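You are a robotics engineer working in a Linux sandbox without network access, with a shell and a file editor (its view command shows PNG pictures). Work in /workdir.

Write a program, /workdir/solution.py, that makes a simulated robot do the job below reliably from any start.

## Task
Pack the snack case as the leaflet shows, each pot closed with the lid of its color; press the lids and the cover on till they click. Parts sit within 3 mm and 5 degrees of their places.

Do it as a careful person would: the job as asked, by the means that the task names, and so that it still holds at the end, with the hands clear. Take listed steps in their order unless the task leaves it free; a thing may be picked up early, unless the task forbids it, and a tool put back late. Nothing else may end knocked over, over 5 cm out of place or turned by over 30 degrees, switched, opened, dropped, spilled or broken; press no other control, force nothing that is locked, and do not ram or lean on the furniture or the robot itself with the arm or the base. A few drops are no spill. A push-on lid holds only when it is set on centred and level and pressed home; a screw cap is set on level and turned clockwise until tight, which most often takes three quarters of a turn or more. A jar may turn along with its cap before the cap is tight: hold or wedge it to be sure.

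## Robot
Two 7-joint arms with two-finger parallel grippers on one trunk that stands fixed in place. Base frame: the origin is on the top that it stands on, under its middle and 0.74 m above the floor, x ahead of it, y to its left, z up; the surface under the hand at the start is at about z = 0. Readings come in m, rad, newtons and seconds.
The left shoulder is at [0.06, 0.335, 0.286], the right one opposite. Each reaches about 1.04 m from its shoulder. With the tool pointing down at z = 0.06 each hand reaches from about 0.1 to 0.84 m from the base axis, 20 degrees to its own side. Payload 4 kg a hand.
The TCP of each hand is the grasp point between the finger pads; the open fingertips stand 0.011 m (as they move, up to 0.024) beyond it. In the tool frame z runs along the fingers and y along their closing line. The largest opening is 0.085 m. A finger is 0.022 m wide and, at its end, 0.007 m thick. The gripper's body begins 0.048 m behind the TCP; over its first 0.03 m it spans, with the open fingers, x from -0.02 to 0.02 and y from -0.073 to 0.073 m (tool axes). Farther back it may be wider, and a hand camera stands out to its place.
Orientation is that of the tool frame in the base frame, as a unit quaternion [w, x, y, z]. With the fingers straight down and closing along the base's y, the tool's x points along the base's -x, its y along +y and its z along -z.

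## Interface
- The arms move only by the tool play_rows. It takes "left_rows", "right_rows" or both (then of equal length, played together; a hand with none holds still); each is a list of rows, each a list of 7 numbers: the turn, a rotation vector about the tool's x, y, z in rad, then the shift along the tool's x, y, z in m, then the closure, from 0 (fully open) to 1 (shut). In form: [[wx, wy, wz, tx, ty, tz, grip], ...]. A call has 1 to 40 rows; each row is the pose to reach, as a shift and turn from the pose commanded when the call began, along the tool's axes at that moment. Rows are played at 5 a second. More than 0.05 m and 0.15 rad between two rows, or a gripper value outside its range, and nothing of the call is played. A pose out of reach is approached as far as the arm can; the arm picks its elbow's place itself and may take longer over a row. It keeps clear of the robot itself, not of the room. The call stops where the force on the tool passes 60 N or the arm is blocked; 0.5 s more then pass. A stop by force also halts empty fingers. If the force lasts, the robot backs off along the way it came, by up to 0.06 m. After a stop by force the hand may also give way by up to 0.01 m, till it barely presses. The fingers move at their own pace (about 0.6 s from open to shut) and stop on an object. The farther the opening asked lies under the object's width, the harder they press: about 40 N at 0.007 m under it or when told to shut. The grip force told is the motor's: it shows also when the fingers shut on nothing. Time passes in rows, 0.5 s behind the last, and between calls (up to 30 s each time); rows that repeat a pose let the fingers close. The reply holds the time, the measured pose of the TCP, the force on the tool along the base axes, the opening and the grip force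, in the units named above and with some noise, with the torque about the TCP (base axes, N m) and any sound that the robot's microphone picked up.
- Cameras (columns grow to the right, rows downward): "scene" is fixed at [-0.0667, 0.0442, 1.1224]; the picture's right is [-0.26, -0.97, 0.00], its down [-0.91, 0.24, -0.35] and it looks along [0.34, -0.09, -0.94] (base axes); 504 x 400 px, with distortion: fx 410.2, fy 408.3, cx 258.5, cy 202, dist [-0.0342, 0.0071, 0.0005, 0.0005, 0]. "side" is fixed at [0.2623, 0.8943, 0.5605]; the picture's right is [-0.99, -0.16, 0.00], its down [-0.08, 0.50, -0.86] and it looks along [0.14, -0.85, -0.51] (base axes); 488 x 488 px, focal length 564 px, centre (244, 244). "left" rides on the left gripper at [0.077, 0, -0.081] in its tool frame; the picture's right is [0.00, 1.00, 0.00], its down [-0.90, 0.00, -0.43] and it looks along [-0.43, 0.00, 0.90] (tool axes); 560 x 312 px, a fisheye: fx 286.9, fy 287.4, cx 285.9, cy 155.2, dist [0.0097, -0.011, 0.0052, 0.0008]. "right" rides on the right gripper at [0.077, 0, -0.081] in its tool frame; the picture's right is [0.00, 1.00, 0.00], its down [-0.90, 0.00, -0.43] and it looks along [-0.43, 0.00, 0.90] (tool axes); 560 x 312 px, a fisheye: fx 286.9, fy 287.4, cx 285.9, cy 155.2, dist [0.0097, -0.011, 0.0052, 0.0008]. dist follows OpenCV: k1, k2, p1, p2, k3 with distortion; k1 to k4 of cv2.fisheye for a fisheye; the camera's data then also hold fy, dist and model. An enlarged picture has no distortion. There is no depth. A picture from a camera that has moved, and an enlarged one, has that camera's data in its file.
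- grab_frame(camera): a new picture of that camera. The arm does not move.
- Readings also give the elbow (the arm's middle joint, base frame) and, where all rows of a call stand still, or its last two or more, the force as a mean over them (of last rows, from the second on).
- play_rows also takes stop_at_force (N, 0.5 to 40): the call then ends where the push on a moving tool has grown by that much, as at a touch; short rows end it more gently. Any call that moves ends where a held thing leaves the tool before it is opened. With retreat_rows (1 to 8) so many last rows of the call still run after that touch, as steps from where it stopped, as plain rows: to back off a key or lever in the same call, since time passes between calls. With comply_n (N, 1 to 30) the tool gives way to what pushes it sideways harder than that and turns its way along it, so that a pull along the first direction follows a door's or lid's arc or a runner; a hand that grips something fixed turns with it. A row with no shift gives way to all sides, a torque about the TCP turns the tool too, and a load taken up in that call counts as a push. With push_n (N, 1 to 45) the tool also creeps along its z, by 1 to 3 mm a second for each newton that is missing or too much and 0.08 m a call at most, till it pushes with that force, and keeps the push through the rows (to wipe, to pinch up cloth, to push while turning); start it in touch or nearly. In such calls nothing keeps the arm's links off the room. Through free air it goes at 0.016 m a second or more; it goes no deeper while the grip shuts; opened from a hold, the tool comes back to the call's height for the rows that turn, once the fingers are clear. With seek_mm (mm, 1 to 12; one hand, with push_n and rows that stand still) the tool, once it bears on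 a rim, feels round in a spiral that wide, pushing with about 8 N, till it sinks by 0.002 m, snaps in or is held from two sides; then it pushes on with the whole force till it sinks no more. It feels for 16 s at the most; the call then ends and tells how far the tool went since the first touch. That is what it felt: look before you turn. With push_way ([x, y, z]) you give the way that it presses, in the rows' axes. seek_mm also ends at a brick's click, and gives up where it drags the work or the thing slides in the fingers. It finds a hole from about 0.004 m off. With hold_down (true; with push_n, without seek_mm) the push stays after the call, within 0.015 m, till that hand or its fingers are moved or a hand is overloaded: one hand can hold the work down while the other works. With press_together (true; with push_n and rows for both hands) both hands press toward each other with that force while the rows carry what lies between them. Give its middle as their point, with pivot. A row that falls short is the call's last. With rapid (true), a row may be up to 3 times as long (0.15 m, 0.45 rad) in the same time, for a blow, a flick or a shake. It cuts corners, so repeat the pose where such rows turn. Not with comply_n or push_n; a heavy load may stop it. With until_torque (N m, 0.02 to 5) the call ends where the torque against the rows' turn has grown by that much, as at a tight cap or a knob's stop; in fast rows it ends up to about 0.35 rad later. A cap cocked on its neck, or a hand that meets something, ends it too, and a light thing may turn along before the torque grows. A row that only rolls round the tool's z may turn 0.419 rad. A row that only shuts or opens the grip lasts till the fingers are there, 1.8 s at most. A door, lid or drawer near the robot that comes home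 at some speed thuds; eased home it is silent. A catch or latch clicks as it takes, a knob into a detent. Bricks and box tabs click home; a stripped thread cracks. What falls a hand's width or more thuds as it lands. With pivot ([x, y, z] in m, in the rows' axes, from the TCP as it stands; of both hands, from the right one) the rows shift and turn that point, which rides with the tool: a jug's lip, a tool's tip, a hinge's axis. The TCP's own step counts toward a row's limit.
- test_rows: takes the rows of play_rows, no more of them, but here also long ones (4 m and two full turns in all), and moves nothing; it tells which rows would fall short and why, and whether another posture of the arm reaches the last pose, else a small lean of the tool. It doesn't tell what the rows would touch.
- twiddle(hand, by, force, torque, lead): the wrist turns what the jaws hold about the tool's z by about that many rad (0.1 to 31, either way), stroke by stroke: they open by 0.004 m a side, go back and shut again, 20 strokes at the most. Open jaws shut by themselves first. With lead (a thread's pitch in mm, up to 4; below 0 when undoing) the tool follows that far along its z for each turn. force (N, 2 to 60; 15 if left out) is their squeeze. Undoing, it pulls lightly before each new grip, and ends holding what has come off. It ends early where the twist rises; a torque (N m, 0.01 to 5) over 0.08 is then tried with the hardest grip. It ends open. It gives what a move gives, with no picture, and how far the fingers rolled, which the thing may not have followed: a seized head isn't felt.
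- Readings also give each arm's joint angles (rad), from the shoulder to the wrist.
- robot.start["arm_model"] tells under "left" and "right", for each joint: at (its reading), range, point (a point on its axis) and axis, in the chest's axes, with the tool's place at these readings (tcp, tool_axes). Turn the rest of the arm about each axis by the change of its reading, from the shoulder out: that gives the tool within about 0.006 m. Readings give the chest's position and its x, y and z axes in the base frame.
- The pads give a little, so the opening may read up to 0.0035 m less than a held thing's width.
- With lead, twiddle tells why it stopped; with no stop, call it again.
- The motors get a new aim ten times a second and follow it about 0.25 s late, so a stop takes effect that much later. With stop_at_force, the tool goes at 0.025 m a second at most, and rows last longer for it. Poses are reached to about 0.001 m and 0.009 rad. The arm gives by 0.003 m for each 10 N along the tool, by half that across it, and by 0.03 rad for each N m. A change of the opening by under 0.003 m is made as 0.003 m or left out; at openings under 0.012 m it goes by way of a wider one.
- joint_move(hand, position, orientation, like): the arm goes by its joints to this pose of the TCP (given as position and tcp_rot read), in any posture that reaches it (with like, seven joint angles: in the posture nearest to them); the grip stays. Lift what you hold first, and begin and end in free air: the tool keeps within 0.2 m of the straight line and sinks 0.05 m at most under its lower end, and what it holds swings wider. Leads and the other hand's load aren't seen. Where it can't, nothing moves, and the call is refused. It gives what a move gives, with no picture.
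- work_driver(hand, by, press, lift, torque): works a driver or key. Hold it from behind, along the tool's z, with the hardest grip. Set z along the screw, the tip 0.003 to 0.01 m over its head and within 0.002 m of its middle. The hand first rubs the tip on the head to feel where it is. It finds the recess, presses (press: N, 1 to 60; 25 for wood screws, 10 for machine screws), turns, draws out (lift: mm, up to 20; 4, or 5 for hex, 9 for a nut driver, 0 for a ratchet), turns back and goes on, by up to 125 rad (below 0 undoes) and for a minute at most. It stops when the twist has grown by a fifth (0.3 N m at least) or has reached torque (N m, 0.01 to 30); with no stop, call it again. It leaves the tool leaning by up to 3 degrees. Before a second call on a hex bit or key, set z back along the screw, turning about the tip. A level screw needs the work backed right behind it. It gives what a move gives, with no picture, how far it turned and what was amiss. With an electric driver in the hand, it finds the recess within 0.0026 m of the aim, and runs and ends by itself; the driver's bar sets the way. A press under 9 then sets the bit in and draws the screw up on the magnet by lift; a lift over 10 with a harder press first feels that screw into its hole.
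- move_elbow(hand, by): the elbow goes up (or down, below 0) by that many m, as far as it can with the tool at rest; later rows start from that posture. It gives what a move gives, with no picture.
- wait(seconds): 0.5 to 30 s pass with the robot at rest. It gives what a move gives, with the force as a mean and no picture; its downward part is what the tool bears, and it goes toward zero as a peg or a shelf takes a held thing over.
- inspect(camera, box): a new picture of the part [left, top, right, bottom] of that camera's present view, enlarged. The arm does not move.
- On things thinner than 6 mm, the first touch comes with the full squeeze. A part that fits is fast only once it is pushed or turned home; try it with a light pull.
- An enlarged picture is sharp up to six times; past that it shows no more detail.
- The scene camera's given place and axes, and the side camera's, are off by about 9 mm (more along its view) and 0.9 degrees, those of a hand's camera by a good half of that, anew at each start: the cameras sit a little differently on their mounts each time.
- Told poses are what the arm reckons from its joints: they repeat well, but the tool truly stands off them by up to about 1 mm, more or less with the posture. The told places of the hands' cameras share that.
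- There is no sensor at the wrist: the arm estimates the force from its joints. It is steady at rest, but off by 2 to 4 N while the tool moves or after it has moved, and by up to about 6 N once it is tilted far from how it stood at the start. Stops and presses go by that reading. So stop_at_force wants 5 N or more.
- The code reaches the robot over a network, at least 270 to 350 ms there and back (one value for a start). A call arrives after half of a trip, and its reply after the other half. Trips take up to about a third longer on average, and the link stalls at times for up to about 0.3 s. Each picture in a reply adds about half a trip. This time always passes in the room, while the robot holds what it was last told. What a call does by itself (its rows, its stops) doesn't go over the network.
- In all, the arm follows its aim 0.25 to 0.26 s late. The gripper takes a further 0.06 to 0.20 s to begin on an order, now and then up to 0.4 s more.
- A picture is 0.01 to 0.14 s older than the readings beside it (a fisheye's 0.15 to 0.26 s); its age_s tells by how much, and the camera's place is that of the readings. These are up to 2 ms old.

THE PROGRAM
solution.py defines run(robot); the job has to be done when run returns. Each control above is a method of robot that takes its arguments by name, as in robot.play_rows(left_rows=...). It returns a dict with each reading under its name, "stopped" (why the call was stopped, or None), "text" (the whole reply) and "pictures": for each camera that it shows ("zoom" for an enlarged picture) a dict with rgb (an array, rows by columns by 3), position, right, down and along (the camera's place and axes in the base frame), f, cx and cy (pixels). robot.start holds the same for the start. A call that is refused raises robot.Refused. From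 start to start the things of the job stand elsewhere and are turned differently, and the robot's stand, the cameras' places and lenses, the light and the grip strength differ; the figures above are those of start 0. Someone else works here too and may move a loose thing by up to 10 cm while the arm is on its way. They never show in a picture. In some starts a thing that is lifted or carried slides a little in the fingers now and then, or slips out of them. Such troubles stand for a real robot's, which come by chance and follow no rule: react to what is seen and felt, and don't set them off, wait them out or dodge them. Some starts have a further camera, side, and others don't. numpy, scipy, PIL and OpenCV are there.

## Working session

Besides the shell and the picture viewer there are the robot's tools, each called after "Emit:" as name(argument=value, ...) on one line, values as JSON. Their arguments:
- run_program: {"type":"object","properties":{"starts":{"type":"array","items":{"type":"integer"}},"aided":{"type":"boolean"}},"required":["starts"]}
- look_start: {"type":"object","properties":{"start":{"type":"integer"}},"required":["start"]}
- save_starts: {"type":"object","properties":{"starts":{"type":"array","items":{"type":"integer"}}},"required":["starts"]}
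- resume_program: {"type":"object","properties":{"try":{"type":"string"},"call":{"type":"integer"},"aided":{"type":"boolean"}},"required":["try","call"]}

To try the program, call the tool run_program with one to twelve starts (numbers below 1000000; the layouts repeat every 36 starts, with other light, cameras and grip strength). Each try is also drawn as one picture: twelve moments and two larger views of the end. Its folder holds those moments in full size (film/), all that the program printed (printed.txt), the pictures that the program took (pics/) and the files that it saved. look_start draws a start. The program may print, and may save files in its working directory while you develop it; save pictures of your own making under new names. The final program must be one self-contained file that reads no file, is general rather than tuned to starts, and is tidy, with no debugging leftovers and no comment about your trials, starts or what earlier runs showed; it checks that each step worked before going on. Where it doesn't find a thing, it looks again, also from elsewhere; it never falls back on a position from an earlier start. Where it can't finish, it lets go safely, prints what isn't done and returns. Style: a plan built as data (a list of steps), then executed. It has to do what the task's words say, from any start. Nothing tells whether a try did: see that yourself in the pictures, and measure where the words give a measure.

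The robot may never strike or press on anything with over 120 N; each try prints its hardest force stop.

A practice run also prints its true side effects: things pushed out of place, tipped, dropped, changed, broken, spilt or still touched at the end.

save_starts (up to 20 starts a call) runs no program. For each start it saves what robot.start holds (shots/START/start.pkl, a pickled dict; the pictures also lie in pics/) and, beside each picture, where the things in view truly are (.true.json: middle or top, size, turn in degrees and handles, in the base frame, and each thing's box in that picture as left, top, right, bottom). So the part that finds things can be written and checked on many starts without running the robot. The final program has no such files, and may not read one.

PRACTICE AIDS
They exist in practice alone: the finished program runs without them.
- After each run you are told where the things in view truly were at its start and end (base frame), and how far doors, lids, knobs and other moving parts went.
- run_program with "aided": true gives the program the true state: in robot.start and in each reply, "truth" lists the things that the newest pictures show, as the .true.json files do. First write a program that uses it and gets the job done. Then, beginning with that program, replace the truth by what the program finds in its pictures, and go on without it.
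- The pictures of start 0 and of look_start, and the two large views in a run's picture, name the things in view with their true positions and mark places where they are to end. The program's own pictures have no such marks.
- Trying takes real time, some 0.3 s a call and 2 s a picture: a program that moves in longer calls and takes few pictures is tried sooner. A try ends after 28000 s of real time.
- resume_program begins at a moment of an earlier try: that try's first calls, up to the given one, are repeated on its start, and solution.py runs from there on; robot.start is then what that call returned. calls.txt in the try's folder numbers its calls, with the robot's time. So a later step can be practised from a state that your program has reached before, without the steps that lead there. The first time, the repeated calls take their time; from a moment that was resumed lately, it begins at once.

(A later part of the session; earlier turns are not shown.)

Emit:
run_program(starts=[54,65,66,67,69,71,72,74,75,78,83,89], aided=true)

```text
start 54: the program ran to its end; ended at 1645 s after 745 calls; force stops 0; side effects: none; picture: runs/030_start54/film.png
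truly, at the start (base frame, m): snack case middle [0.382, -0.182, 0.028], turned -88.0 degrees; long divider middle [0.3, -0.476, 0.03], turned -90.0 degrees; short divider middle [0.26, -0.476, 0.03], turned -90.0 degrees; short divider middle [0.22, -0.476, 0.03], turned -90.0 degrees; red dip pot middle [0.345, 0.105, 0.023], turned -90.0 degrees; yellow dip pot middle [0.216, -0.171, 0.018], turned 88.0 degrees; blue dip pot middle [0.094, 0.045, 0.018], turned 76.0 degrees; raisin box middle [0.25, 0.128, 0.016], turned 90.0 degrees; mini cracker pack middle [0.357, 0.017, 0.02], turned -162.0 degrees; oat bite pack middle [0.521, 0.056, 0.01], turned 29.0 degrees; red dip pot lid middle [0.235, 0.015, 0.011], turned -56.0 degrees; yellow dip pot lid middle [0.098, 0.169, 0.006], turned -114.0 degrees; blue dip pot lid middle [0.424, 0.118, 0.011], turned -25.0 degrees; snack case cover middle [0.409, -0.476, 0.02], turned -90.0 degrees; white tray middle [0.345, -0.476, 0.012], turned -90.0 degrees; leaflet middle [0.639, -0.202, 0.133], turned -93.0 degrees
truly, at the end (base frame, m): snack case middle [0.382, -0.182, 0.028], turned -88.0 degrees; long divider middle [0.382, -0.182, 0.027], turned -88.0 degrees; short divider middle [0.381, -0.142, 0.027], turned -178.0 degrees; short divider middle [0.384, -0.222, 0.027], turned 2.0 degrees; red dip pot middle [0.42, -0.101, 0.024], turned 2.0 degrees; yellow dip pot middle [0.343, -0.189, 0.024], turned 100.0 degrees; blue dip pot middle [0.425, -0.261, 0.024], turned -151.0 degrees; raisin box middle [0.25, 0.128, 0.016], turned 90.0 degrees; mini cracker pack middle [0.357, 0.017, 0.02], turned -162.0 degrees; oat bite pack middle [0.521, 0.056, 0.01], turned 29.0 degrees; red dip pot lid middle [0.235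, 0.015, 0.011], turned -56.0 degrees; yellow dip pot lid middle [0.341, -0.164, 0.03], turned -167.0 degrees; blue dip pot lid middle [0.425, -0.261, 0.041], turned 143.0 degrees; snack case cover middle [0.408, -0.476, 0.02], turned -90.0 degrees; white tray middle [0.344, -0.476, 0.012], turned -90.0 degrees
Stopped: the yellow lid would not go into its place.
 real 1988

start 65: the program ran to its end; ended at 1370 s after 664 calls; force stops 0; side effects: none; picture: runs/030_start65/film.png
truly, at the start (base frame, m): snack case middle [0.355, -0.09, 0.028], turned -90.0 degrees; long divider middle [0.305, -0.38, 0.03], turned -88.0 degrees; short divider middle [0.265, -0.381, 0.03], turned -88.0 degrees; short divider middle [0.225, -0.383, 0.03], turned -88.0 degrees; red dip pot middle [0.348, 0.198, 0.023], turned -89.0 degrees; yellow dip pot middle [0.488, -0.008, 0.018], turned 66.0 degrees; blue dip pot middle [0.302, 0.107, 0.023], turned -172.0 degrees; raisin box middle [0.376, 0.103, 0.016], turned 16.0 degrees; mini cracker pack middle [0.285, 0.429, 0.015], turned -114.0 degrees; oat bite pack middle [0.484, 0.407, 0.01], turned -15.0 degrees; red dip pot lid middle [0.282, 0.208, 0.011], turned -86.0 degrees; yellow dip pot lid middle [0.074, 0.159, 0.006], turned 118.0 degrees; blue dip pot lid middle [0.201, -0.087, 0.006], turned -164.0 degrees; snack case cover middle [0.414, -0.375, 0.02], turned -88.0 degrees; white tray middle [0.348, 0.198, 0.006], turned -89.0 degrees; leaflet middle [0.635, -0.09, 0.133], turned -90.0 degrees
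truly, at the end (base frame, m): snack case middle [0.355, -0.09, 0.028], turned -90.0 degrees; long divider middle [0.355, -0.09, 0.027], turned -90.0 degrees; short divider middle [0.355, -0.051, 0.027], turned -180.0 degrees; short divider middle [0.355, -0.131, 0.027], turned -180.0 degrees; red dip pot middle [0.396, -0.01, 0.024], turned 104.0 degrees; yellow dip pot middle [0.313, -0.091, 0.024], turned -128.0 degrees; blue dip pot middle [0.395, -0.171, 0.024], turned -173.0 degrees; raisin box middle [0.314, -0.01, 0.017], turned -90.0 degrees; mini cracker pack middle [0.393, -0.09, 0.021], turned -90.0 degrees; oat bite pack middle [0.314, -0.172, 0.016], turned -90.0 degrees; red dip pot lid middle [0.396, -0.01, 0.041], turned -41.0 degrees; yellow dip pot lid middle [0.313, -0.091, 0.041], turned -63.0 degrees; blue dip pot lid middle [0.395, -0.171, 0.041], turned -179.0 degrees; snack case cover middle [0.355, -0.09, 0.063], turned -90.0 degrees; white tray middle [0.349, -0.378, 0.012], turned -88.0 degrees
 real 1722

start 66: the program ran to its end; ended at 961 s after 513 calls; force stops 0; side effects: none; picture: runs/030_start66/film.png
truly, at the start (base frame, m): snack case middle [0.369, -0.085, 0.028], turned -84.0 degrees; long divider middle [0.301, -0.39, 0.03], turned -89.0 degrees; short divider middle [0.261, -0.391, 0.03], turned -89.0 degrees; short divider middle [0.221, -0.391, 0.03], turned -89.0 degrees; red dip pot middle [0.345, 0.205, 0.023], turned -90.0 degrees; yellow dip pot middle [0.06, 0.189, 0.018], turned 22.0 degrees; blue dip pot middle [0.251, 0.401, 0.018], turned 99.0 degrees; raisin box middle [0.505, 0.044, 0.011], turned -91.0 degrees; mini cracker pack middle [0.44, 0.164, 0.02], turned 132.0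 degrees; oat bite pack middle [0.577, 0.271, 0.01], turned 113.0 degrees; red dip pot lid middle [0.377, 0.44, 0.006], turned -27.0 degrees; yellow dip pot lid middle [0.372, 0.298, 0.011], turned -52.0 degrees; blue dip pot lid middle [0.215, -0.066, 0.006], turned 113.0 degrees; snack case cover middle [0.41, -0.389, 0.02], turned -89.0 degrees; white tray middle [0.345, 0.205, 0.006], turned -90.0 degrees; leaflet middle [0.637, -0.051, 0.133], turned -90.0 degrees
truly, at the end (base frame, m): snack case middle [0.37, -0.085, 0.028], turned -84.0 degrees; long divider middle [0.37, -0.085, 0.027], turned -84.0 degrees; short divider middle [0.366, -0.046, 0.027], turned -175.0 degrees; short divider middle [0.374, -0.126, 0.027], turned -174.0 degrees; red dip pot middle [0.401, -0.002, 0.024], turned -115.0 degrees; yellow dip pot middle [0.328, -0.089, 0.024], turned -48.0 degrees; blue dip pot middle [0.418, -0.162, 0.024], turned -12.0 degrees; raisin box middle [0.322, -0.009, 0.017], turned -85.0 degrees; mini cracker pack middle [0.412, -0.081, 0.021], turned -84.0 degrees; oat bite pack middle [0.337, -0.17, 0.016], turned -85.0 degrees; red dip pot lid middle [0.401, -0.002, 0.041], turned -51.0 degrees; yellow dip pot lid middle [0.328, -0.089, 0.041], turned -76.0 degrees; blue dip pot lid middle [0.418, -0.162, 0.041], turned 87.0 degrees; snack case cover middle [0.369, 0.158, 0.024], turned 0.0 degrees; white tray middle [0.346, -0.39, 0.012], turned -89.0 degrees
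Stopped: the cover would not go into its place.
 real 1276

start 67: the program ran to its end; ended at 1735 s after 806 calls; force stops 0; side effects: none; picture: runs/030_start67/film.png
truly, at the start (base frame, m): snack case middle [0.295, -0.044, 0.028], turned -90.0 degrees; long divider middle [0.247, -0.351, 0.03], turned -88.0 degrees; short divider middle [0.207, -0.352, 0.03], turned -88.0 degrees; short divider middle [0.167, -0.354, 0.03], turned -88.0 degrees; red dip pot middle [0.295, 0.255, 0.023], turned -90.0 degrees; yellow dip pot middle [0.394, 0.259, 0.023], turned -49.0 degrees; blue dip pot middle [0.283, 0.335, 0.023], turned -145.0 degrees; raisin box middle [0.442, 0.038, 0.011], turned -56.0 degrees; mini cracker pack middle [0.51, 0.293, 0.015], turned -132.0 degrees; oat bite pack middle [0.039, 0.109, 0.01], turned 107.0 degrees; red dip pot lid middle [0.36, 0.483, 0.006], turned -97.0 degrees; yellow dip pot lid middle [0.139, -0.102, 0.006], turned 128.0 degrees; blue dip pot lid middle [0.155, 0.002, 0.006], turned 54.0 degrees; snack case cover middle [0.356, -0.346, 0.02], turned -88.0 degrees; leaflet middle [0.585, -0.04, 0.133], turned -90.0 degrees; white tray middle [0.295, 0.255, 0.006], turned -90.0 degrees
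truly, at the end (base frame, m): snack case middle [0.294, -0.044, 0.028], turned -90.0 degrees; long divider middle [0.294, -0.044, 0.027], turned -90.0 degrees; short divider middle [0.294, -0.004, 0.027], turned 0.0 degrees; short divider middle [0.294, -0.085, 0.027], turned 0.0 degrees; red dip pot middle [0.334, 0.036, 0.024], turned -45.0 degrees; yellow dip pot middle [0.253, -0.045, 0.024], turned -77.0 degrees; blue dip pot middle [0.335, -0.124, 0.024], turned 124.0 degrees; raisin box middle [0.254, 0.036, 0.017], turned -90.0 degrees; mini cracker pack middle [0.334, -0.044, 0.021], turned -90.0 degrees; oat bite pack middle [0.254, -0.125, 0.016], turned -90.0 degrees; red dip pot lid middle [0.334, 0.036, 0.041], turned 122.0 degrees; yellow dip pot lid middle [0.253, -0.045, 0.041], turned -158.0 degrees; blue dip pot lid middle [0.335, -0.124, 0.041], turned 146.0 degrees; snack case cover middle [0.294, -0.044, 0.063], turned -90.0 degrees; white tray middle [0.293, -0.349, 0.012], turned -88.0 degrees
 real 2082

start 69: the program ran to its end; ended at 369 s after 173 calls; force stops 0; side effects: none; picture: runs/030_start69/film.png
truly, at the start (base frame, m): snack case middle [0.309, -0.037, 0.028], turned -92.0 degrees; long divider middle [0.25, -0.343, 0.03], turned -85.0 degrees; short divider middle [0.21, -0.346, 0.03], turned -85.0 degrees; short divider middle [0.17, -0.35, 0.03], turned -85.0 degrees; red dip pot middle [0.295, 0.255, 0.023], turned -90.0 degrees; yellow dip pot middle [0.295, 0.17, 0.023], turned -90.0 degrees; blue dip pot middle [0.199, 0.173, 0.023], turned 50.0 degrees; raisin box middle [0.041, 0.133, 0.011], turned -106.0 degrees; mini cracker pack middle [0.231, 0.258, 0.02], turned -174.0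 degrees; oat bite pack middle [0.376, 0.174, 0.015], turned 23.0 degrees; red dip pot lid middle [0.314, 0.352, 0.011], turned -161.0 degrees; yellow dip pot lid middle [0.164, 0.042, 0.006], turned 96.0 degrees; blue dip pot lid middle [0.134, -0.045, 0.006], turned 75.0 degrees; snack case cover middle [0.358, -0.333, 0.02], turned -85.0 degrees; leaflet middle [0.585, -0.037, 0.133], turned -89.0 degrees; white tray middle [0.295, 0.255, 0.006], turned -90.0 degrees
truly, at the end (base frame, m): snack case middle [0.309, -0.037, 0.028], turned -92.0 degrees; long divider middle [0.309, -0.037, 0.027], turned -92.0 degrees; short divider middle [0.309, -0.02, 0.049], turned -3.0 degrees; short divider middle [0.17, -0.35, 0.03], turned -85.0 degrees; red dip pot middle [0.295, 0.255, 0.023], turned -90.0 degrees; yellow dip pot middle [0.295, 0.17, 0.023], turned -90.0 degrees; blue dip pot middle [0.199, 0.173, 0.023], turned 50.0 degrees; raisin box middle [0.041, 0.133, 0.011], turned -106.0 degrees; mini cracker pack middle [0.231, 0.258, 0.02], turned -174.0 degrees; oat bite pack middle [0.376, 0.174, 0.015], turned 23.0 degrees; red dip pot lid middle [0.314, 0.352, 0.011], turned -161.0 degrees; yellow dip pot lid middle [0.164, 0.042, 0.006], turned 96.0 degrees; blue dip pot lid middle [0.134, -0.045, 0.006], turned 75.0 degrees; snack case cover middle [0.358, -0.333, 0.02], turned -85.0 degrees; white tray middle [0.294, -0.339, 0.012], turned -85.0 degrees
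Stopped: the first short divider would not go into its place.
 real 458

start 71: the program ran to its end; ended at 494 s after 206 calls; force stops 0; side effects: none; picture: runs/030_start71/film.png
truly, at the start (base frame, m): snack case middle [0.355, -0.09, 0.028], turned -90.0 degrees; long divider middle [0.317, -0.375, 0.03], turned -91.0 degrees; short divider middle [0.277, -0.374, 0.03], turned -91.0 degrees; short divider middle [0.237, -0.374, 0.03], turned -91.0 degrees; red dip pot middle [0.36, 0.219, 0.023], turned -94.0 degrees; yellow dip pot middle [0.355, 0.134, 0.023], turned -94.0 degrees; blue dip pot middle [0.159, 0.158, 0.018], turned 133.0 degrees; raisin box middle [0.358, 0.288, 0.016], turned -89.0 degrees; mini cracker pack middle [0.444, 0.266, 0.02], turned -171.0 degrees; oat bite pack middle [0.493, -0.014, 0.01], turned 24.0 degrees; red dip pot lid middle [0.04, 0.149, 0.006], turned -142.0 degrees; yellow dip pot lid middle [0.278, 0.148, 0.011], turned 173.0 degrees; blue dip pot lid middle [0.202, -0.072, 0.006], turned 109.0 degrees; snack case cover middle [0.426, -0.376, 0.02], turned -91.0 degrees; white tray middle [0.362, -0.375, 0.012], turned -91.0 degrees; leaflet middle [0.644, -0.114, 0.133], turned -89.0 degrees
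truly, at the end (base frame, m): snack case middle [0.355, -0.09, 0.028], turned -90.0 degrees; long divider middle [0.355, -0.09, 0.027], turned -90.0 degrees; short divider middle [0.355, -0.05, 0.027], turned 180.0 degrees; short divider middle [0.354, -0.131, 0.027], turned 0.0 degrees; red dip pot middle [0.36, 0.219, 0.023], turned -94.0 degrees; yellow dip pot middle [0.355, 0.134, 0.023], turned -94.0 degrees; blue dip pot middle [0.394, -0.088, 0.026], turned 93.0 degrees; raisin box middle [0.358, 0.288, 0.016], turned -89.0 degrees; mini cracker pack middle [0.444, 0.266, 0.02], turned -171.0 degrees; oat bite pack middle [0.493, -0.014, 0.01], turned 24.0 degrees; red dip pot lid middle [0.04, 0.149, 0.006], turned -142.0 degrees; yellow dip pot lid middle [0.278, 0.148, 0.011], turned 173.0 degrees; blue dip pot lid middle [0.202, -0.072, 0.006], turned 109.0 degrees; snack case cover middle [0.426, -0.376, 0.02], turned -91.0 degrees; white tray middle [0.362, -0.375, 0.012], turned -91.0 degrees
Stopped: the blue pot would not go into its place.
 real 781

start 72: the program ran to its end; ended at 1556 s after 632 calls; force stops 0; side effects: case pot blue broken; picture: runs/030_start72/film.png
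truly, at the start (base frame, m): snack case middle [0.359, -0.089, 0.028], turned -87.0 degrees; long divider middle [0.296, -0.387, 0.03], turned -86.0 degrees; short divider middle [0.256, -0.389, 0.03], turned -86.0 degrees; short divider middle [0.216, -0.392, 0.03], turned -86.0 degrees; red dip pot middle [0.348, 0.2, 0.023], turned -90.0 degrees; yellow dip pot middle [0.265, 0.115, 0.023], turned -123.0 degrees; blue dip pot middle [0.421, 0.276, 0.023], turned -159.0 degrees; raisin box middle [0.159, 0.181, 0.011], turned -122.0 degrees; mini cracker pack middle [0.372, 0.428, 0.015], turned 18.0 degrees; oat bite pack middle [0.539, 0.4, 0.01], turned 108.0 degrees; red dip pot lid middle [0.28, 0.305, 0.011], turned 81.0 degrees; yellow dip pot lid middle [0.453, 0.2, 0.011], turned -13.0 degrees; blue dip pot lid middle [0.215, -0.169, 0.006], turned 79.0 degrees; snack case cover middle [0.404, -0.38, 0.02], turned -86.0 degrees; leaflet middle [0.635, -0.09, 0.133], turned -90.0 degrees; white tray middle [0.348, 0.2, 0.006], turned -90.0 degrees
truly, at the end (base frame, m): snack case middle [0.359, -0.089, 0.028], turned -87.0 degrees; long divider middle [0.359, -0.089, 0.027], turned -87.0 degrees; short divider middle [0.357, -0.049, 0.027], turned 3.0 degrees; short divider middle [0.361, -0.129, 0.027], turned -177.0 degrees; red dip pot middle [0.348, 0.2, 0.023], turned -90.0 degrees; yellow dip pot middle [0.265, 0.115, 0.023], turned -123.0 degrees; blue dip pot middle [0.409, -0.017, 0.023], turned -50.0 degrees; raisin box middle [0.159, 0.181, 0.011], turned -122.0 degrees; mini cracker pack middle [0.372, 0.428, 0.015], turned 18.0 degrees; oat bite pack middle [0.539, 0.4, 0.01], turned 108.0 degrees; red dip pot lid middle [0.28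, 0.305, 0.011], turned 81.0 degrees; yellow dip pot lid middle [0.453, 0.2, 0.011], turned -13.0 degrees; blue dip pot lid middle [0.215, -0.169, 0.006], turned 79.0 degrees; snack case cover middle [0.404, -0.38, 0.02], turned -86.0 degrees; white tray middle [0.341, -0.384, 0.012], turned -86.0 degrees
Stopped: the blue pot would not go into its place.
 real 1919

start 74: the program ran to its end; ended at 2197 s after 1423 calls; force stops 0; side effects: none; picture: runs/030_start74/film.png
truly, at the start (base frame, m): snack case middle [0.355, -0.04, 0.028], turned -90.0 degrees; long divider middle [0.295, -0.346, 0.03], turned -96.0 degrees; short divider middle [0.255, -0.342, 0.03], turned -96.0 degrees; short divider middle [0.215, -0.338, 0.03], turned -96.0 degrees; red dip pot middle [0.331, 0.25, 0.023], turned -91.0 degrees; yellow dip pot middle [0.213, -0.019, 0.018], turned -82.0 degrees; blue dip pot middle [0.376, 0.333, 0.023], turned -132.0 degrees; raisin box middle [0.496, 0.022, 0.011], turned 81.0 degrees; mini cracker pack middle [0.503, 0.338, 0.015], turned -62.0 degrees; oat bite pack middle [0.603, 0.43, 0.01], turned -32.0 degrees; red dip pot lid middle [0.166, 0.271, 0.006], turned 122.0 degrees; yellow dip pot lid middle [0.41, 0.241, 0.011], turned 158.0 degrees; blue dip pot lid middle [0.22, 0.141, 0.011], turned 131.0 degrees; snack case cover middle [0.403, -0.357, 0.02], turned -96.0 degrees; leaflet middle [0.64, -0.062, 0.133], turned -89.0 degrees; white tray middle [0.331, 0.25, 0.006], turned -91.0 degrees
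truly, at the end (base frame, m): snack case middle [0.355, -0.04, 0.028], turned -90.0 degrees; long divider middle [0.356, -0.04, 0.027], turned 90.0 degrees; short divider middle [0.356, 0.0, 0.027], turned 0.0 degrees; short divider middle [0.356, -0.08, 0.027], turned 180.0 degrees; red dip pot middle [0.331, 0.25, 0.023], turned -91.0 degrees; yellow dip pot middle [0.213, -0.019, 0.018], turned -82.0 degrees; blue dip pot middle [0.372, 0.454, 0.018], turned 47.0 degrees; raisin box middle [0.496, 0.022, 0.011], turned 81.0 degrees; mini cracker pack middle [0.503, 0.338, 0.015], turned -62.0 degrees; oat bite pack middle [0.603, 0.43, 0.01], turned -32.0 degrees; red dip pot lid middle [0.166, 0.271, 0.006], turned 122.0 degrees; yellow dip pot lid middle [0.41, 0.241, 0.011], turned 158.0 degrees; blue dip pot lid middle [0.22, 0.141, 0.011], turned 131.0 degrees; snack case cover middle [0.403, -0.357, 0.02], turned -96.0 degrees; white tray middle [0.339, -0.35, 0.012], turned -96.0 degrees
Stopped: the blue pot would not go into its place.
 real 2399

start 75: the program ran to its end; ended at 976 s after 433 calls; force stops 0; side effects: none; picture: runs/030_start75/film.png
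truly, at the start (base frame, m): snack case middle [0.355, -0.04, 0.028], turned -90.0 degrees; long divider middle [0.303, -0.329, 0.03], turned -87.0 degrees; short divider middle [0.263, -0.332, 0.03], turned -87.0 degrees; short divider middle [0.223, -0.334, 0.03], turned -87.0 degrees; red dip pot middle [0.365, 0.25, 0.023], turned -88.0 degrees; yellow dip pot middle [0.102, 0.14, 0.018], turned 2.0 degrees; blue dip pot middle [0.362, 0.335, 0.023], turned -88.0 degrees; raisin box middle [0.48, 0.206, 0.016], turned 101.0 degrees; mini cracker pack middle [0.23, -0.004, 0.015], turned 96.0 degrees; oat bite pack middle [0.483, 0.438, 0.01], turned 158.0 degrees; red dip pot lid middle [0.336, 0.438, 0.006], turned 22.0 degrees; yellow dip pot lid middle [0.254, 0.356, 0.011], turned -136.0 degrees; blue dip pot lid middle [0.334, 0.174, 0.011], turned 127.0 degrees; snack case cover middle [0.411, -0.323, 0.02], turned -87.0 degrees; leaflet middle [0.641, -0.079, 0.133], turned -91.0 degrees; white tray middle [0.348, -0.327, 0.012], turned -87.0 degrees
truly, at the end (base frame, m): snack case middle [0.355, -0.04, 0.028], turned -90.0 degrees; long divider middle [0.355, -0.04, 0.027], turned -90.0 degrees; short divider middle [0.355, -0.08, 0.027], turned 180.0 degrees; short divider middle [0.355, -0.001, 0.027], turned 0.0 degrees; red dip pot middle [0.396, 0.04, 0.024], turned -112.0 degrees; yellow dip pot middle [0.314, -0.041, 0.024], turned -28.0 degrees; blue dip pot middle [0.396, -0.119, 0.024], turned 107.0 degrees; raisin box middle [0.48, 0.206, 0.016], turned 101.0 degrees; mini cracker pack middle [0.23, -0.004, 0.015], turned 96.0 degrees; oat bite pack middle [0.483, 0.438, 0.01], turned 158.0 degrees; red dip pot lid middle [0.336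, 0.438, 0.006], turned 22.0 degrees; yellow dip pot lid middle [0.315, 0.04, 0.012], turned 130.0 degrees; blue dip pot lid middle [0.396, -0.119, 0.041], turned -3.0 degrees; snack case cover middle [0.412, -0.323, 0.02], turned -87.0 degrees; white tray middle [0.347, -0.327, 0.012], turned -87.0 degrees
Stopped: the yellow lid would not go into its place.
 real 1396

start 78: the program ran to its end; ended at 1076 s after 475 calls; force stops 0; side effects: none; picture: runs/030_start78/film.png
truly, at the start (base frame, m): snack case middle [0.348, -0.017, 0.028], turned -91.0 degrees; long divider middle [0.306, -0.305, 0.03], turned -88.0 degrees; short divider middle [0.266, -0.306, 0.03], turned -88.0 degrees; short divider middle [0.226, -0.307, 0.03], turned -88.0 degrees; red dip pot middle [0.346, 0.302, 0.023], turned -90.0 degrees; yellow dip pot middle [0.145, 0.231, 0.018], turned 178.0 degrees; blue dip pot middle [0.346, 0.387, 0.023], turned -90.0 degrees; raisin box middle [0.573, 0.291, 0.011], turned 112.0 degrees; mini cracker pack middle [0.068, 0.223, 0.015], turned 70.0 degrees; oat bite pack middle [0.46, 0.517, 0.01], turned -137.0 degrees; red dip pot lid middle [0.142, 0.427, 0.006], turned 2.0 degrees; yellow dip pot lid middle [0.446, 0.379, 0.011], turned -33.0 degrees; blue dip pot lid middle [0.147, -0.095, 0.006], turned -53.0 degrees; snack case cover middle [0.415, -0.302, 0.02], turned -88.0 degrees; white tray middle [0.346, 0.302, 0.006], turned -90.0 degrees; leaflet middle [0.635, 0.01, 0.133], turned -90.0 degrees
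truly, at the end (base frame, m): snack case middle [0.348, -0.018, 0.028], turned -92.0 degrees; long divider middle [0.347, -0.018, 0.027], turned -92.0 degrees; short divider middle [0.347, -0.058, 0.027], turned 178.0 degrees; short divider middle [0.349, 0.022, 0.027], turned 178.0 degrees; red dip pot middle [0.39, 0.061, 0.024], turned -60.0 degrees; yellow dip pot middle [0.307, -0.017, 0.024], turned -139.0 degrees; blue dip pot middle [0.399, -0.105, 0.024], turned 89.0 degrees; raisin box middle [0.573, 0.291, 0.011], turned 112.0 degrees; mini cracker pack middle [0.068, 0.223, 0.015], turned 70.0 degrees; oat bite pack middle [0.46, 0.517, 0.01], turned -137.0 degrees; red dip pot lid middle [0.142, 0.427, 0.006], turned 2.0 degrees; yellow dip pot lid middle [0.446, 0.379, 0.011], turned -33.0 degrees; blue dip pot lid middle [0.376, -0.093, 0.029], turned 71.0 degrees; snack case cover middle [0.414, -0.302, 0.02], turned -88.0 degrees; white tray middle [0.35, -0.304, 0.012], turned -88.0 degrees
Stopped: the blue lid would not go into its place.
 real 1462

start 83: the program ran to its end; ended at 238 s after 137 calls; force stops 0; side effects: none; picture: runs/030_start83/film.png
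truly, at the start (base frame, m): snack case middle [0.331, -0.046, 0.028], turned -100.0 degrees; long divider middle [0.315, -0.358, 0.03], turned -89.0 degrees; short divider middle [0.275, -0.358, 0.03], turned -89.0 degrees; short divider middle [0.235, -0.359, 0.03], turned -89.0 degrees; red dip pot middle [0.345, 0.255, 0.023], turned -90.0 degrees; yellow dip pot middle [0.162, -0.112, 0.018], turned 142.0 degrees; blue dip pot middle [0.251, 0.255, 0.023], turned 92.0 degrees; raisin box middle [0.145, 0.244, 0.011], turned 57.0 degrees; mini cracker pack middle [0.305, 0.169, 0.02], turned 14.0 degrees; oat bite pack middle [0.247, 0.458, 0.01], turned -46.0 degrees; red dip pot lid middle [0.178, 0.016, 0.006], turned -96.0 degrees; yellow dip pot lid middle [0.578, 0.326, 0.006], turned -25.0 degrees; blue dip pot lid middle [0.264, 0.351, 0.011], turned -67.0 degrees; snack case cover middle [0.424, -0.355, 0.02], turned -89.0 degrees; white tray middle [0.345, 0.255, 0.006], turned -90.0 degrees; leaflet middle [0.636, -0.024, 0.133], turned -90.0 degrees
truly, at the end (base frame, m): snack case middle [0.331, -0.047, 0.028], turned -100.0 degrees; long divider middle [0.435, 0.064, 0.021], turned -21.0 degrees; short divider middle [0.275, -0.358, 0.03], turned -89.0 degrees; short divider middle [0.235, -0.359, 0.03], turned -89.0 degrees; red dip pot middle [0.345, 0.255, 0.023], turned -90.0 degrees; yellow dip pot middle [0.162, -0.112, 0.018], turned 142.0 degrees; blue dip pot middle [0.251, 0.255, 0.023], turned 92.0 degrees; raisin box middle [0.145, 0.244, 0.011], turned 57.0 degrees; mini cracker pack middle [0.305, 0.169, 0.02], turned 14.0 degrees; oat bite pack middle [0.247, 0.458, 0.01], turned -46.0 degrees; red dip pot lid middle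 [0.178, 0.016, 0.006], turned -96.0 degrees; yellow dip pot lid middle [0.578, 0.326, 0.006], turned -25.0 degrees; blue dip pot lid middle [0.264, 0.351, 0.011], turned -67.0 degrees; snack case cover middle [0.424, -0.355, 0.02], turned -89.0 degrees; white tray middle [0.36, -0.356, 0.012], turned -89.0 degrees
Stopped: the long divider would not go into its place.
 real 364

start 89: the program ran to its end; ended at 1066 s after 545 calls; force stops 0; side effects: none; picture: runs/030_start89/film.png
truly, at the start (base frame, m): snack case middle [0.317, -0.042, 0.028], turned -101.0 degrees; long divider middle [0.261, -0.347, 0.03], turned -90.0 degrees; short divider middle [0.221, -0.347, 0.03], turned -90.0 degrees; short divider middle [0.181, -0.346, 0.03], turned -90.0 degrees; red dip pot middle [0.295, 0.255, 0.023], turned -90.0 degrees; yellow dip pot middle [0.21, 0.236, 0.023], turned -108.0 degrees; blue dip pot middle [0.106, 0.243, 0.018], turned -37.0 degrees; raisin box middle [0.211, 0.358, 0.016], turned -67.0 degrees; mini cracker pack middle [0.513, 0.396, 0.015], turned -87.0 degrees; oat bite pack middle [0.407, 0.315, 0.015], turned 70.0 degrees; red dip pot lid middle [0.232, 0.444, 0.006], turned 111.0 degrees; yellow dip pot lid middle [0.094, 0.015, 0.006], turned 131.0 degrees; blue dip pot lid middle [0.073, 0.15, 0.006], turned -18.0 degrees; snack case cover middle [0.37, -0.347, 0.02], turned -90.0 degrees; leaflet middle [0.58, -0.022, 0.133], turned -89.0 degrees; white tray middle [0.295, 0.255, 0.006], turned -90.0 degrees
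truly, at the end (base frame, m): snack case middle [0.317, -0.041, 0.028], turned -100.0 degrees; long divider middle [0.317, -0.041, 0.027], turned -100.0 degrees; short divider middle [0.324, -0.001, 0.027], turned -10.0 degrees; short divider middle [0.31, -0.08, 0.027], turned 170.0 degrees; red dip pot middle [0.371, 0.031, 0.024], turned 5.0 degrees; yellow dip pot middle [0.277, -0.033, 0.024], turned 47.0 degrees; blue dip pot middle [0.342, -0.126, 0.024], turned 117.0 degrees; raisin box middle [0.292, 0.045, 0.017], turned -100.0 degrees; mini cracker pack middle [0.357, -0.047, 0.021], turned -100.0 degrees; oat bite pack middle [0.261, -0.112, 0.016], turned -101.0 degrees; red dip pot lid middle [0.371, 0.031, 0.041], turned -159.0 degrees; yellow dip pot lid middle [0.277, -0.033, 0.041], turned 150.0 degrees; blue dip pot lid middle [0.342, -0.126, 0.041], turned 120.0 degrees; snack case cover middle [0.317, -0.041, 0.063], turned -101.0 degrees; white tray middle [0.306, -0.347, 0.012], turned -90.0 degrees
 real 1286
```

```bash
cd /workdir; ls runs | tail -15; wc -l src/*.py; cat dev/build.sh; cat dev/drop.py; cd dev; OMP_NUM_THREADS=1 python press.py '030_*' 2>&1 | tail -30
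```

```text
029_start62
029_start63
029_start64
030_start54
030_start65
030_start66
030_start67
030_start69
030_start71
030_start72
030_start74
030_start75
030_start78
030_start83
030_start89
   181 src/a_base.py
   594 src/b_vision.py
   362 src/c_arm.py
   197 src/d_grasp.py
   280 src/e_scene.py
   503 src/f_job.py
  2117 total
#!/bin/bash
# build.sh dev|drop|final
cd /workdir; F="src/a_base.py src/b_vision.py src/c_arm.py src/d_grasp.py src/e_scene.py src/f_job.py"
case "$1" in final) cat $F;; drop) cat $F dev/tw.py dev/hook.py dev/drop.py;; *) cat $F dev/tw.py dev/hook.py;; esac > solution.py
python3 -m py_compile solution.py && wc -l solution.py


# ======== test: the fingers let go on the way ========
import random
DROP=dict(rng=None,armed=None,done=set())
_play=Arm.play
def _dropping_play(self,tools,**k):
    if DROP['armed'] is self and len(tools)>6:
        DROP['armed']=None; row=DROP['rng'].randint(2,min(len(tools),36)-2); rows=self.rows(tools[:row+2]); key=f'{self.hand}_rows'
        for r in rows[key][row-1:]: r[6]=float(1-(self.span+0.006)/FULL_OPENING)
        self.reply=self.robot.play_rows(**rows); self.aim=self.tool; _play(self,[self.tool]*2); self.trail=list(tools[max(row-2,0):row+1])
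        print(f'!! DROP {self.load.name} row {row}/{len(tools)}',np.round(self.tool[:3,3],3)); return False
    return _play(self,tools,**k)
Arm.play=_dropping_play
_bring=Packer.bring_over
def _dropping_bring(self,arm,step):
    if DROP['rng'] is None: DROP['rng']=random.Random(int(1e4*sum(REC.start['left_position'])))
    if step.thing not in DROP['done']:
        DROP['done'].add(step.thing)
        if DROP['rng'].random()<{'pot':0.25,'lid':0.5,'pack':0.7,'divider':0.3,'cover':0.4}[step.thing.kind]: DROP['armed']=arm
    try: return _bring(self,arm,step)
    finally: DROP['armed']=None
Packer.bring_over=_dropping_bring
15 0 4 pot [0.2 0.2] [0.3 0.3] tcp [-0.4 -0.1 -2.3] [0.2 0.3 0.2] after [-4.7 -0.1] F [ 0.7 -1. ]
15 0.38 2 pot [ 0.9 -0. ] [0.  0.5] tcp [-0.2 -0.2 -1.8] [0.3 0.  0.4] after [-4.6 -0.2] F [ 1.3 -0.3]
25 0 1 pot [-0.2  1. ] [0. 0.] tcp [-0.1  0.4 -2.6] [0. 0. 0.] after [-4.1 -0.2] F [ 1. -2.]
25 0.38 4 pot [ 0.3 -0. ] [0.8 0.5] tcp [-0.1  0.1 -2. ] [0.3 0.2 0.4] after [-3.8 -0.2] F [ 2.4 -0.7]
25 0.5 1 pot [ 0.8 -0.6] [0. 0.] tcp [-1.1  0.3 -3.3] [0. 0. 0.] after [-3.6  0.1] F [5.3 1.2]
35 0 1 pot [ 0.7 -0.7] [0. 0.] tcp [-0.5 -0.5 -2.3] [0. 0. 0.] after [-3.3 -0.4] F [ 4.  -0.3]
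35 0.38 1 pot [-0.5  0.8] [0. 0.] tcp [-1.  -0.1 -2.8] [0. 0. 0.] after [-4.2 -0.5] F [5.2 0.4]
```

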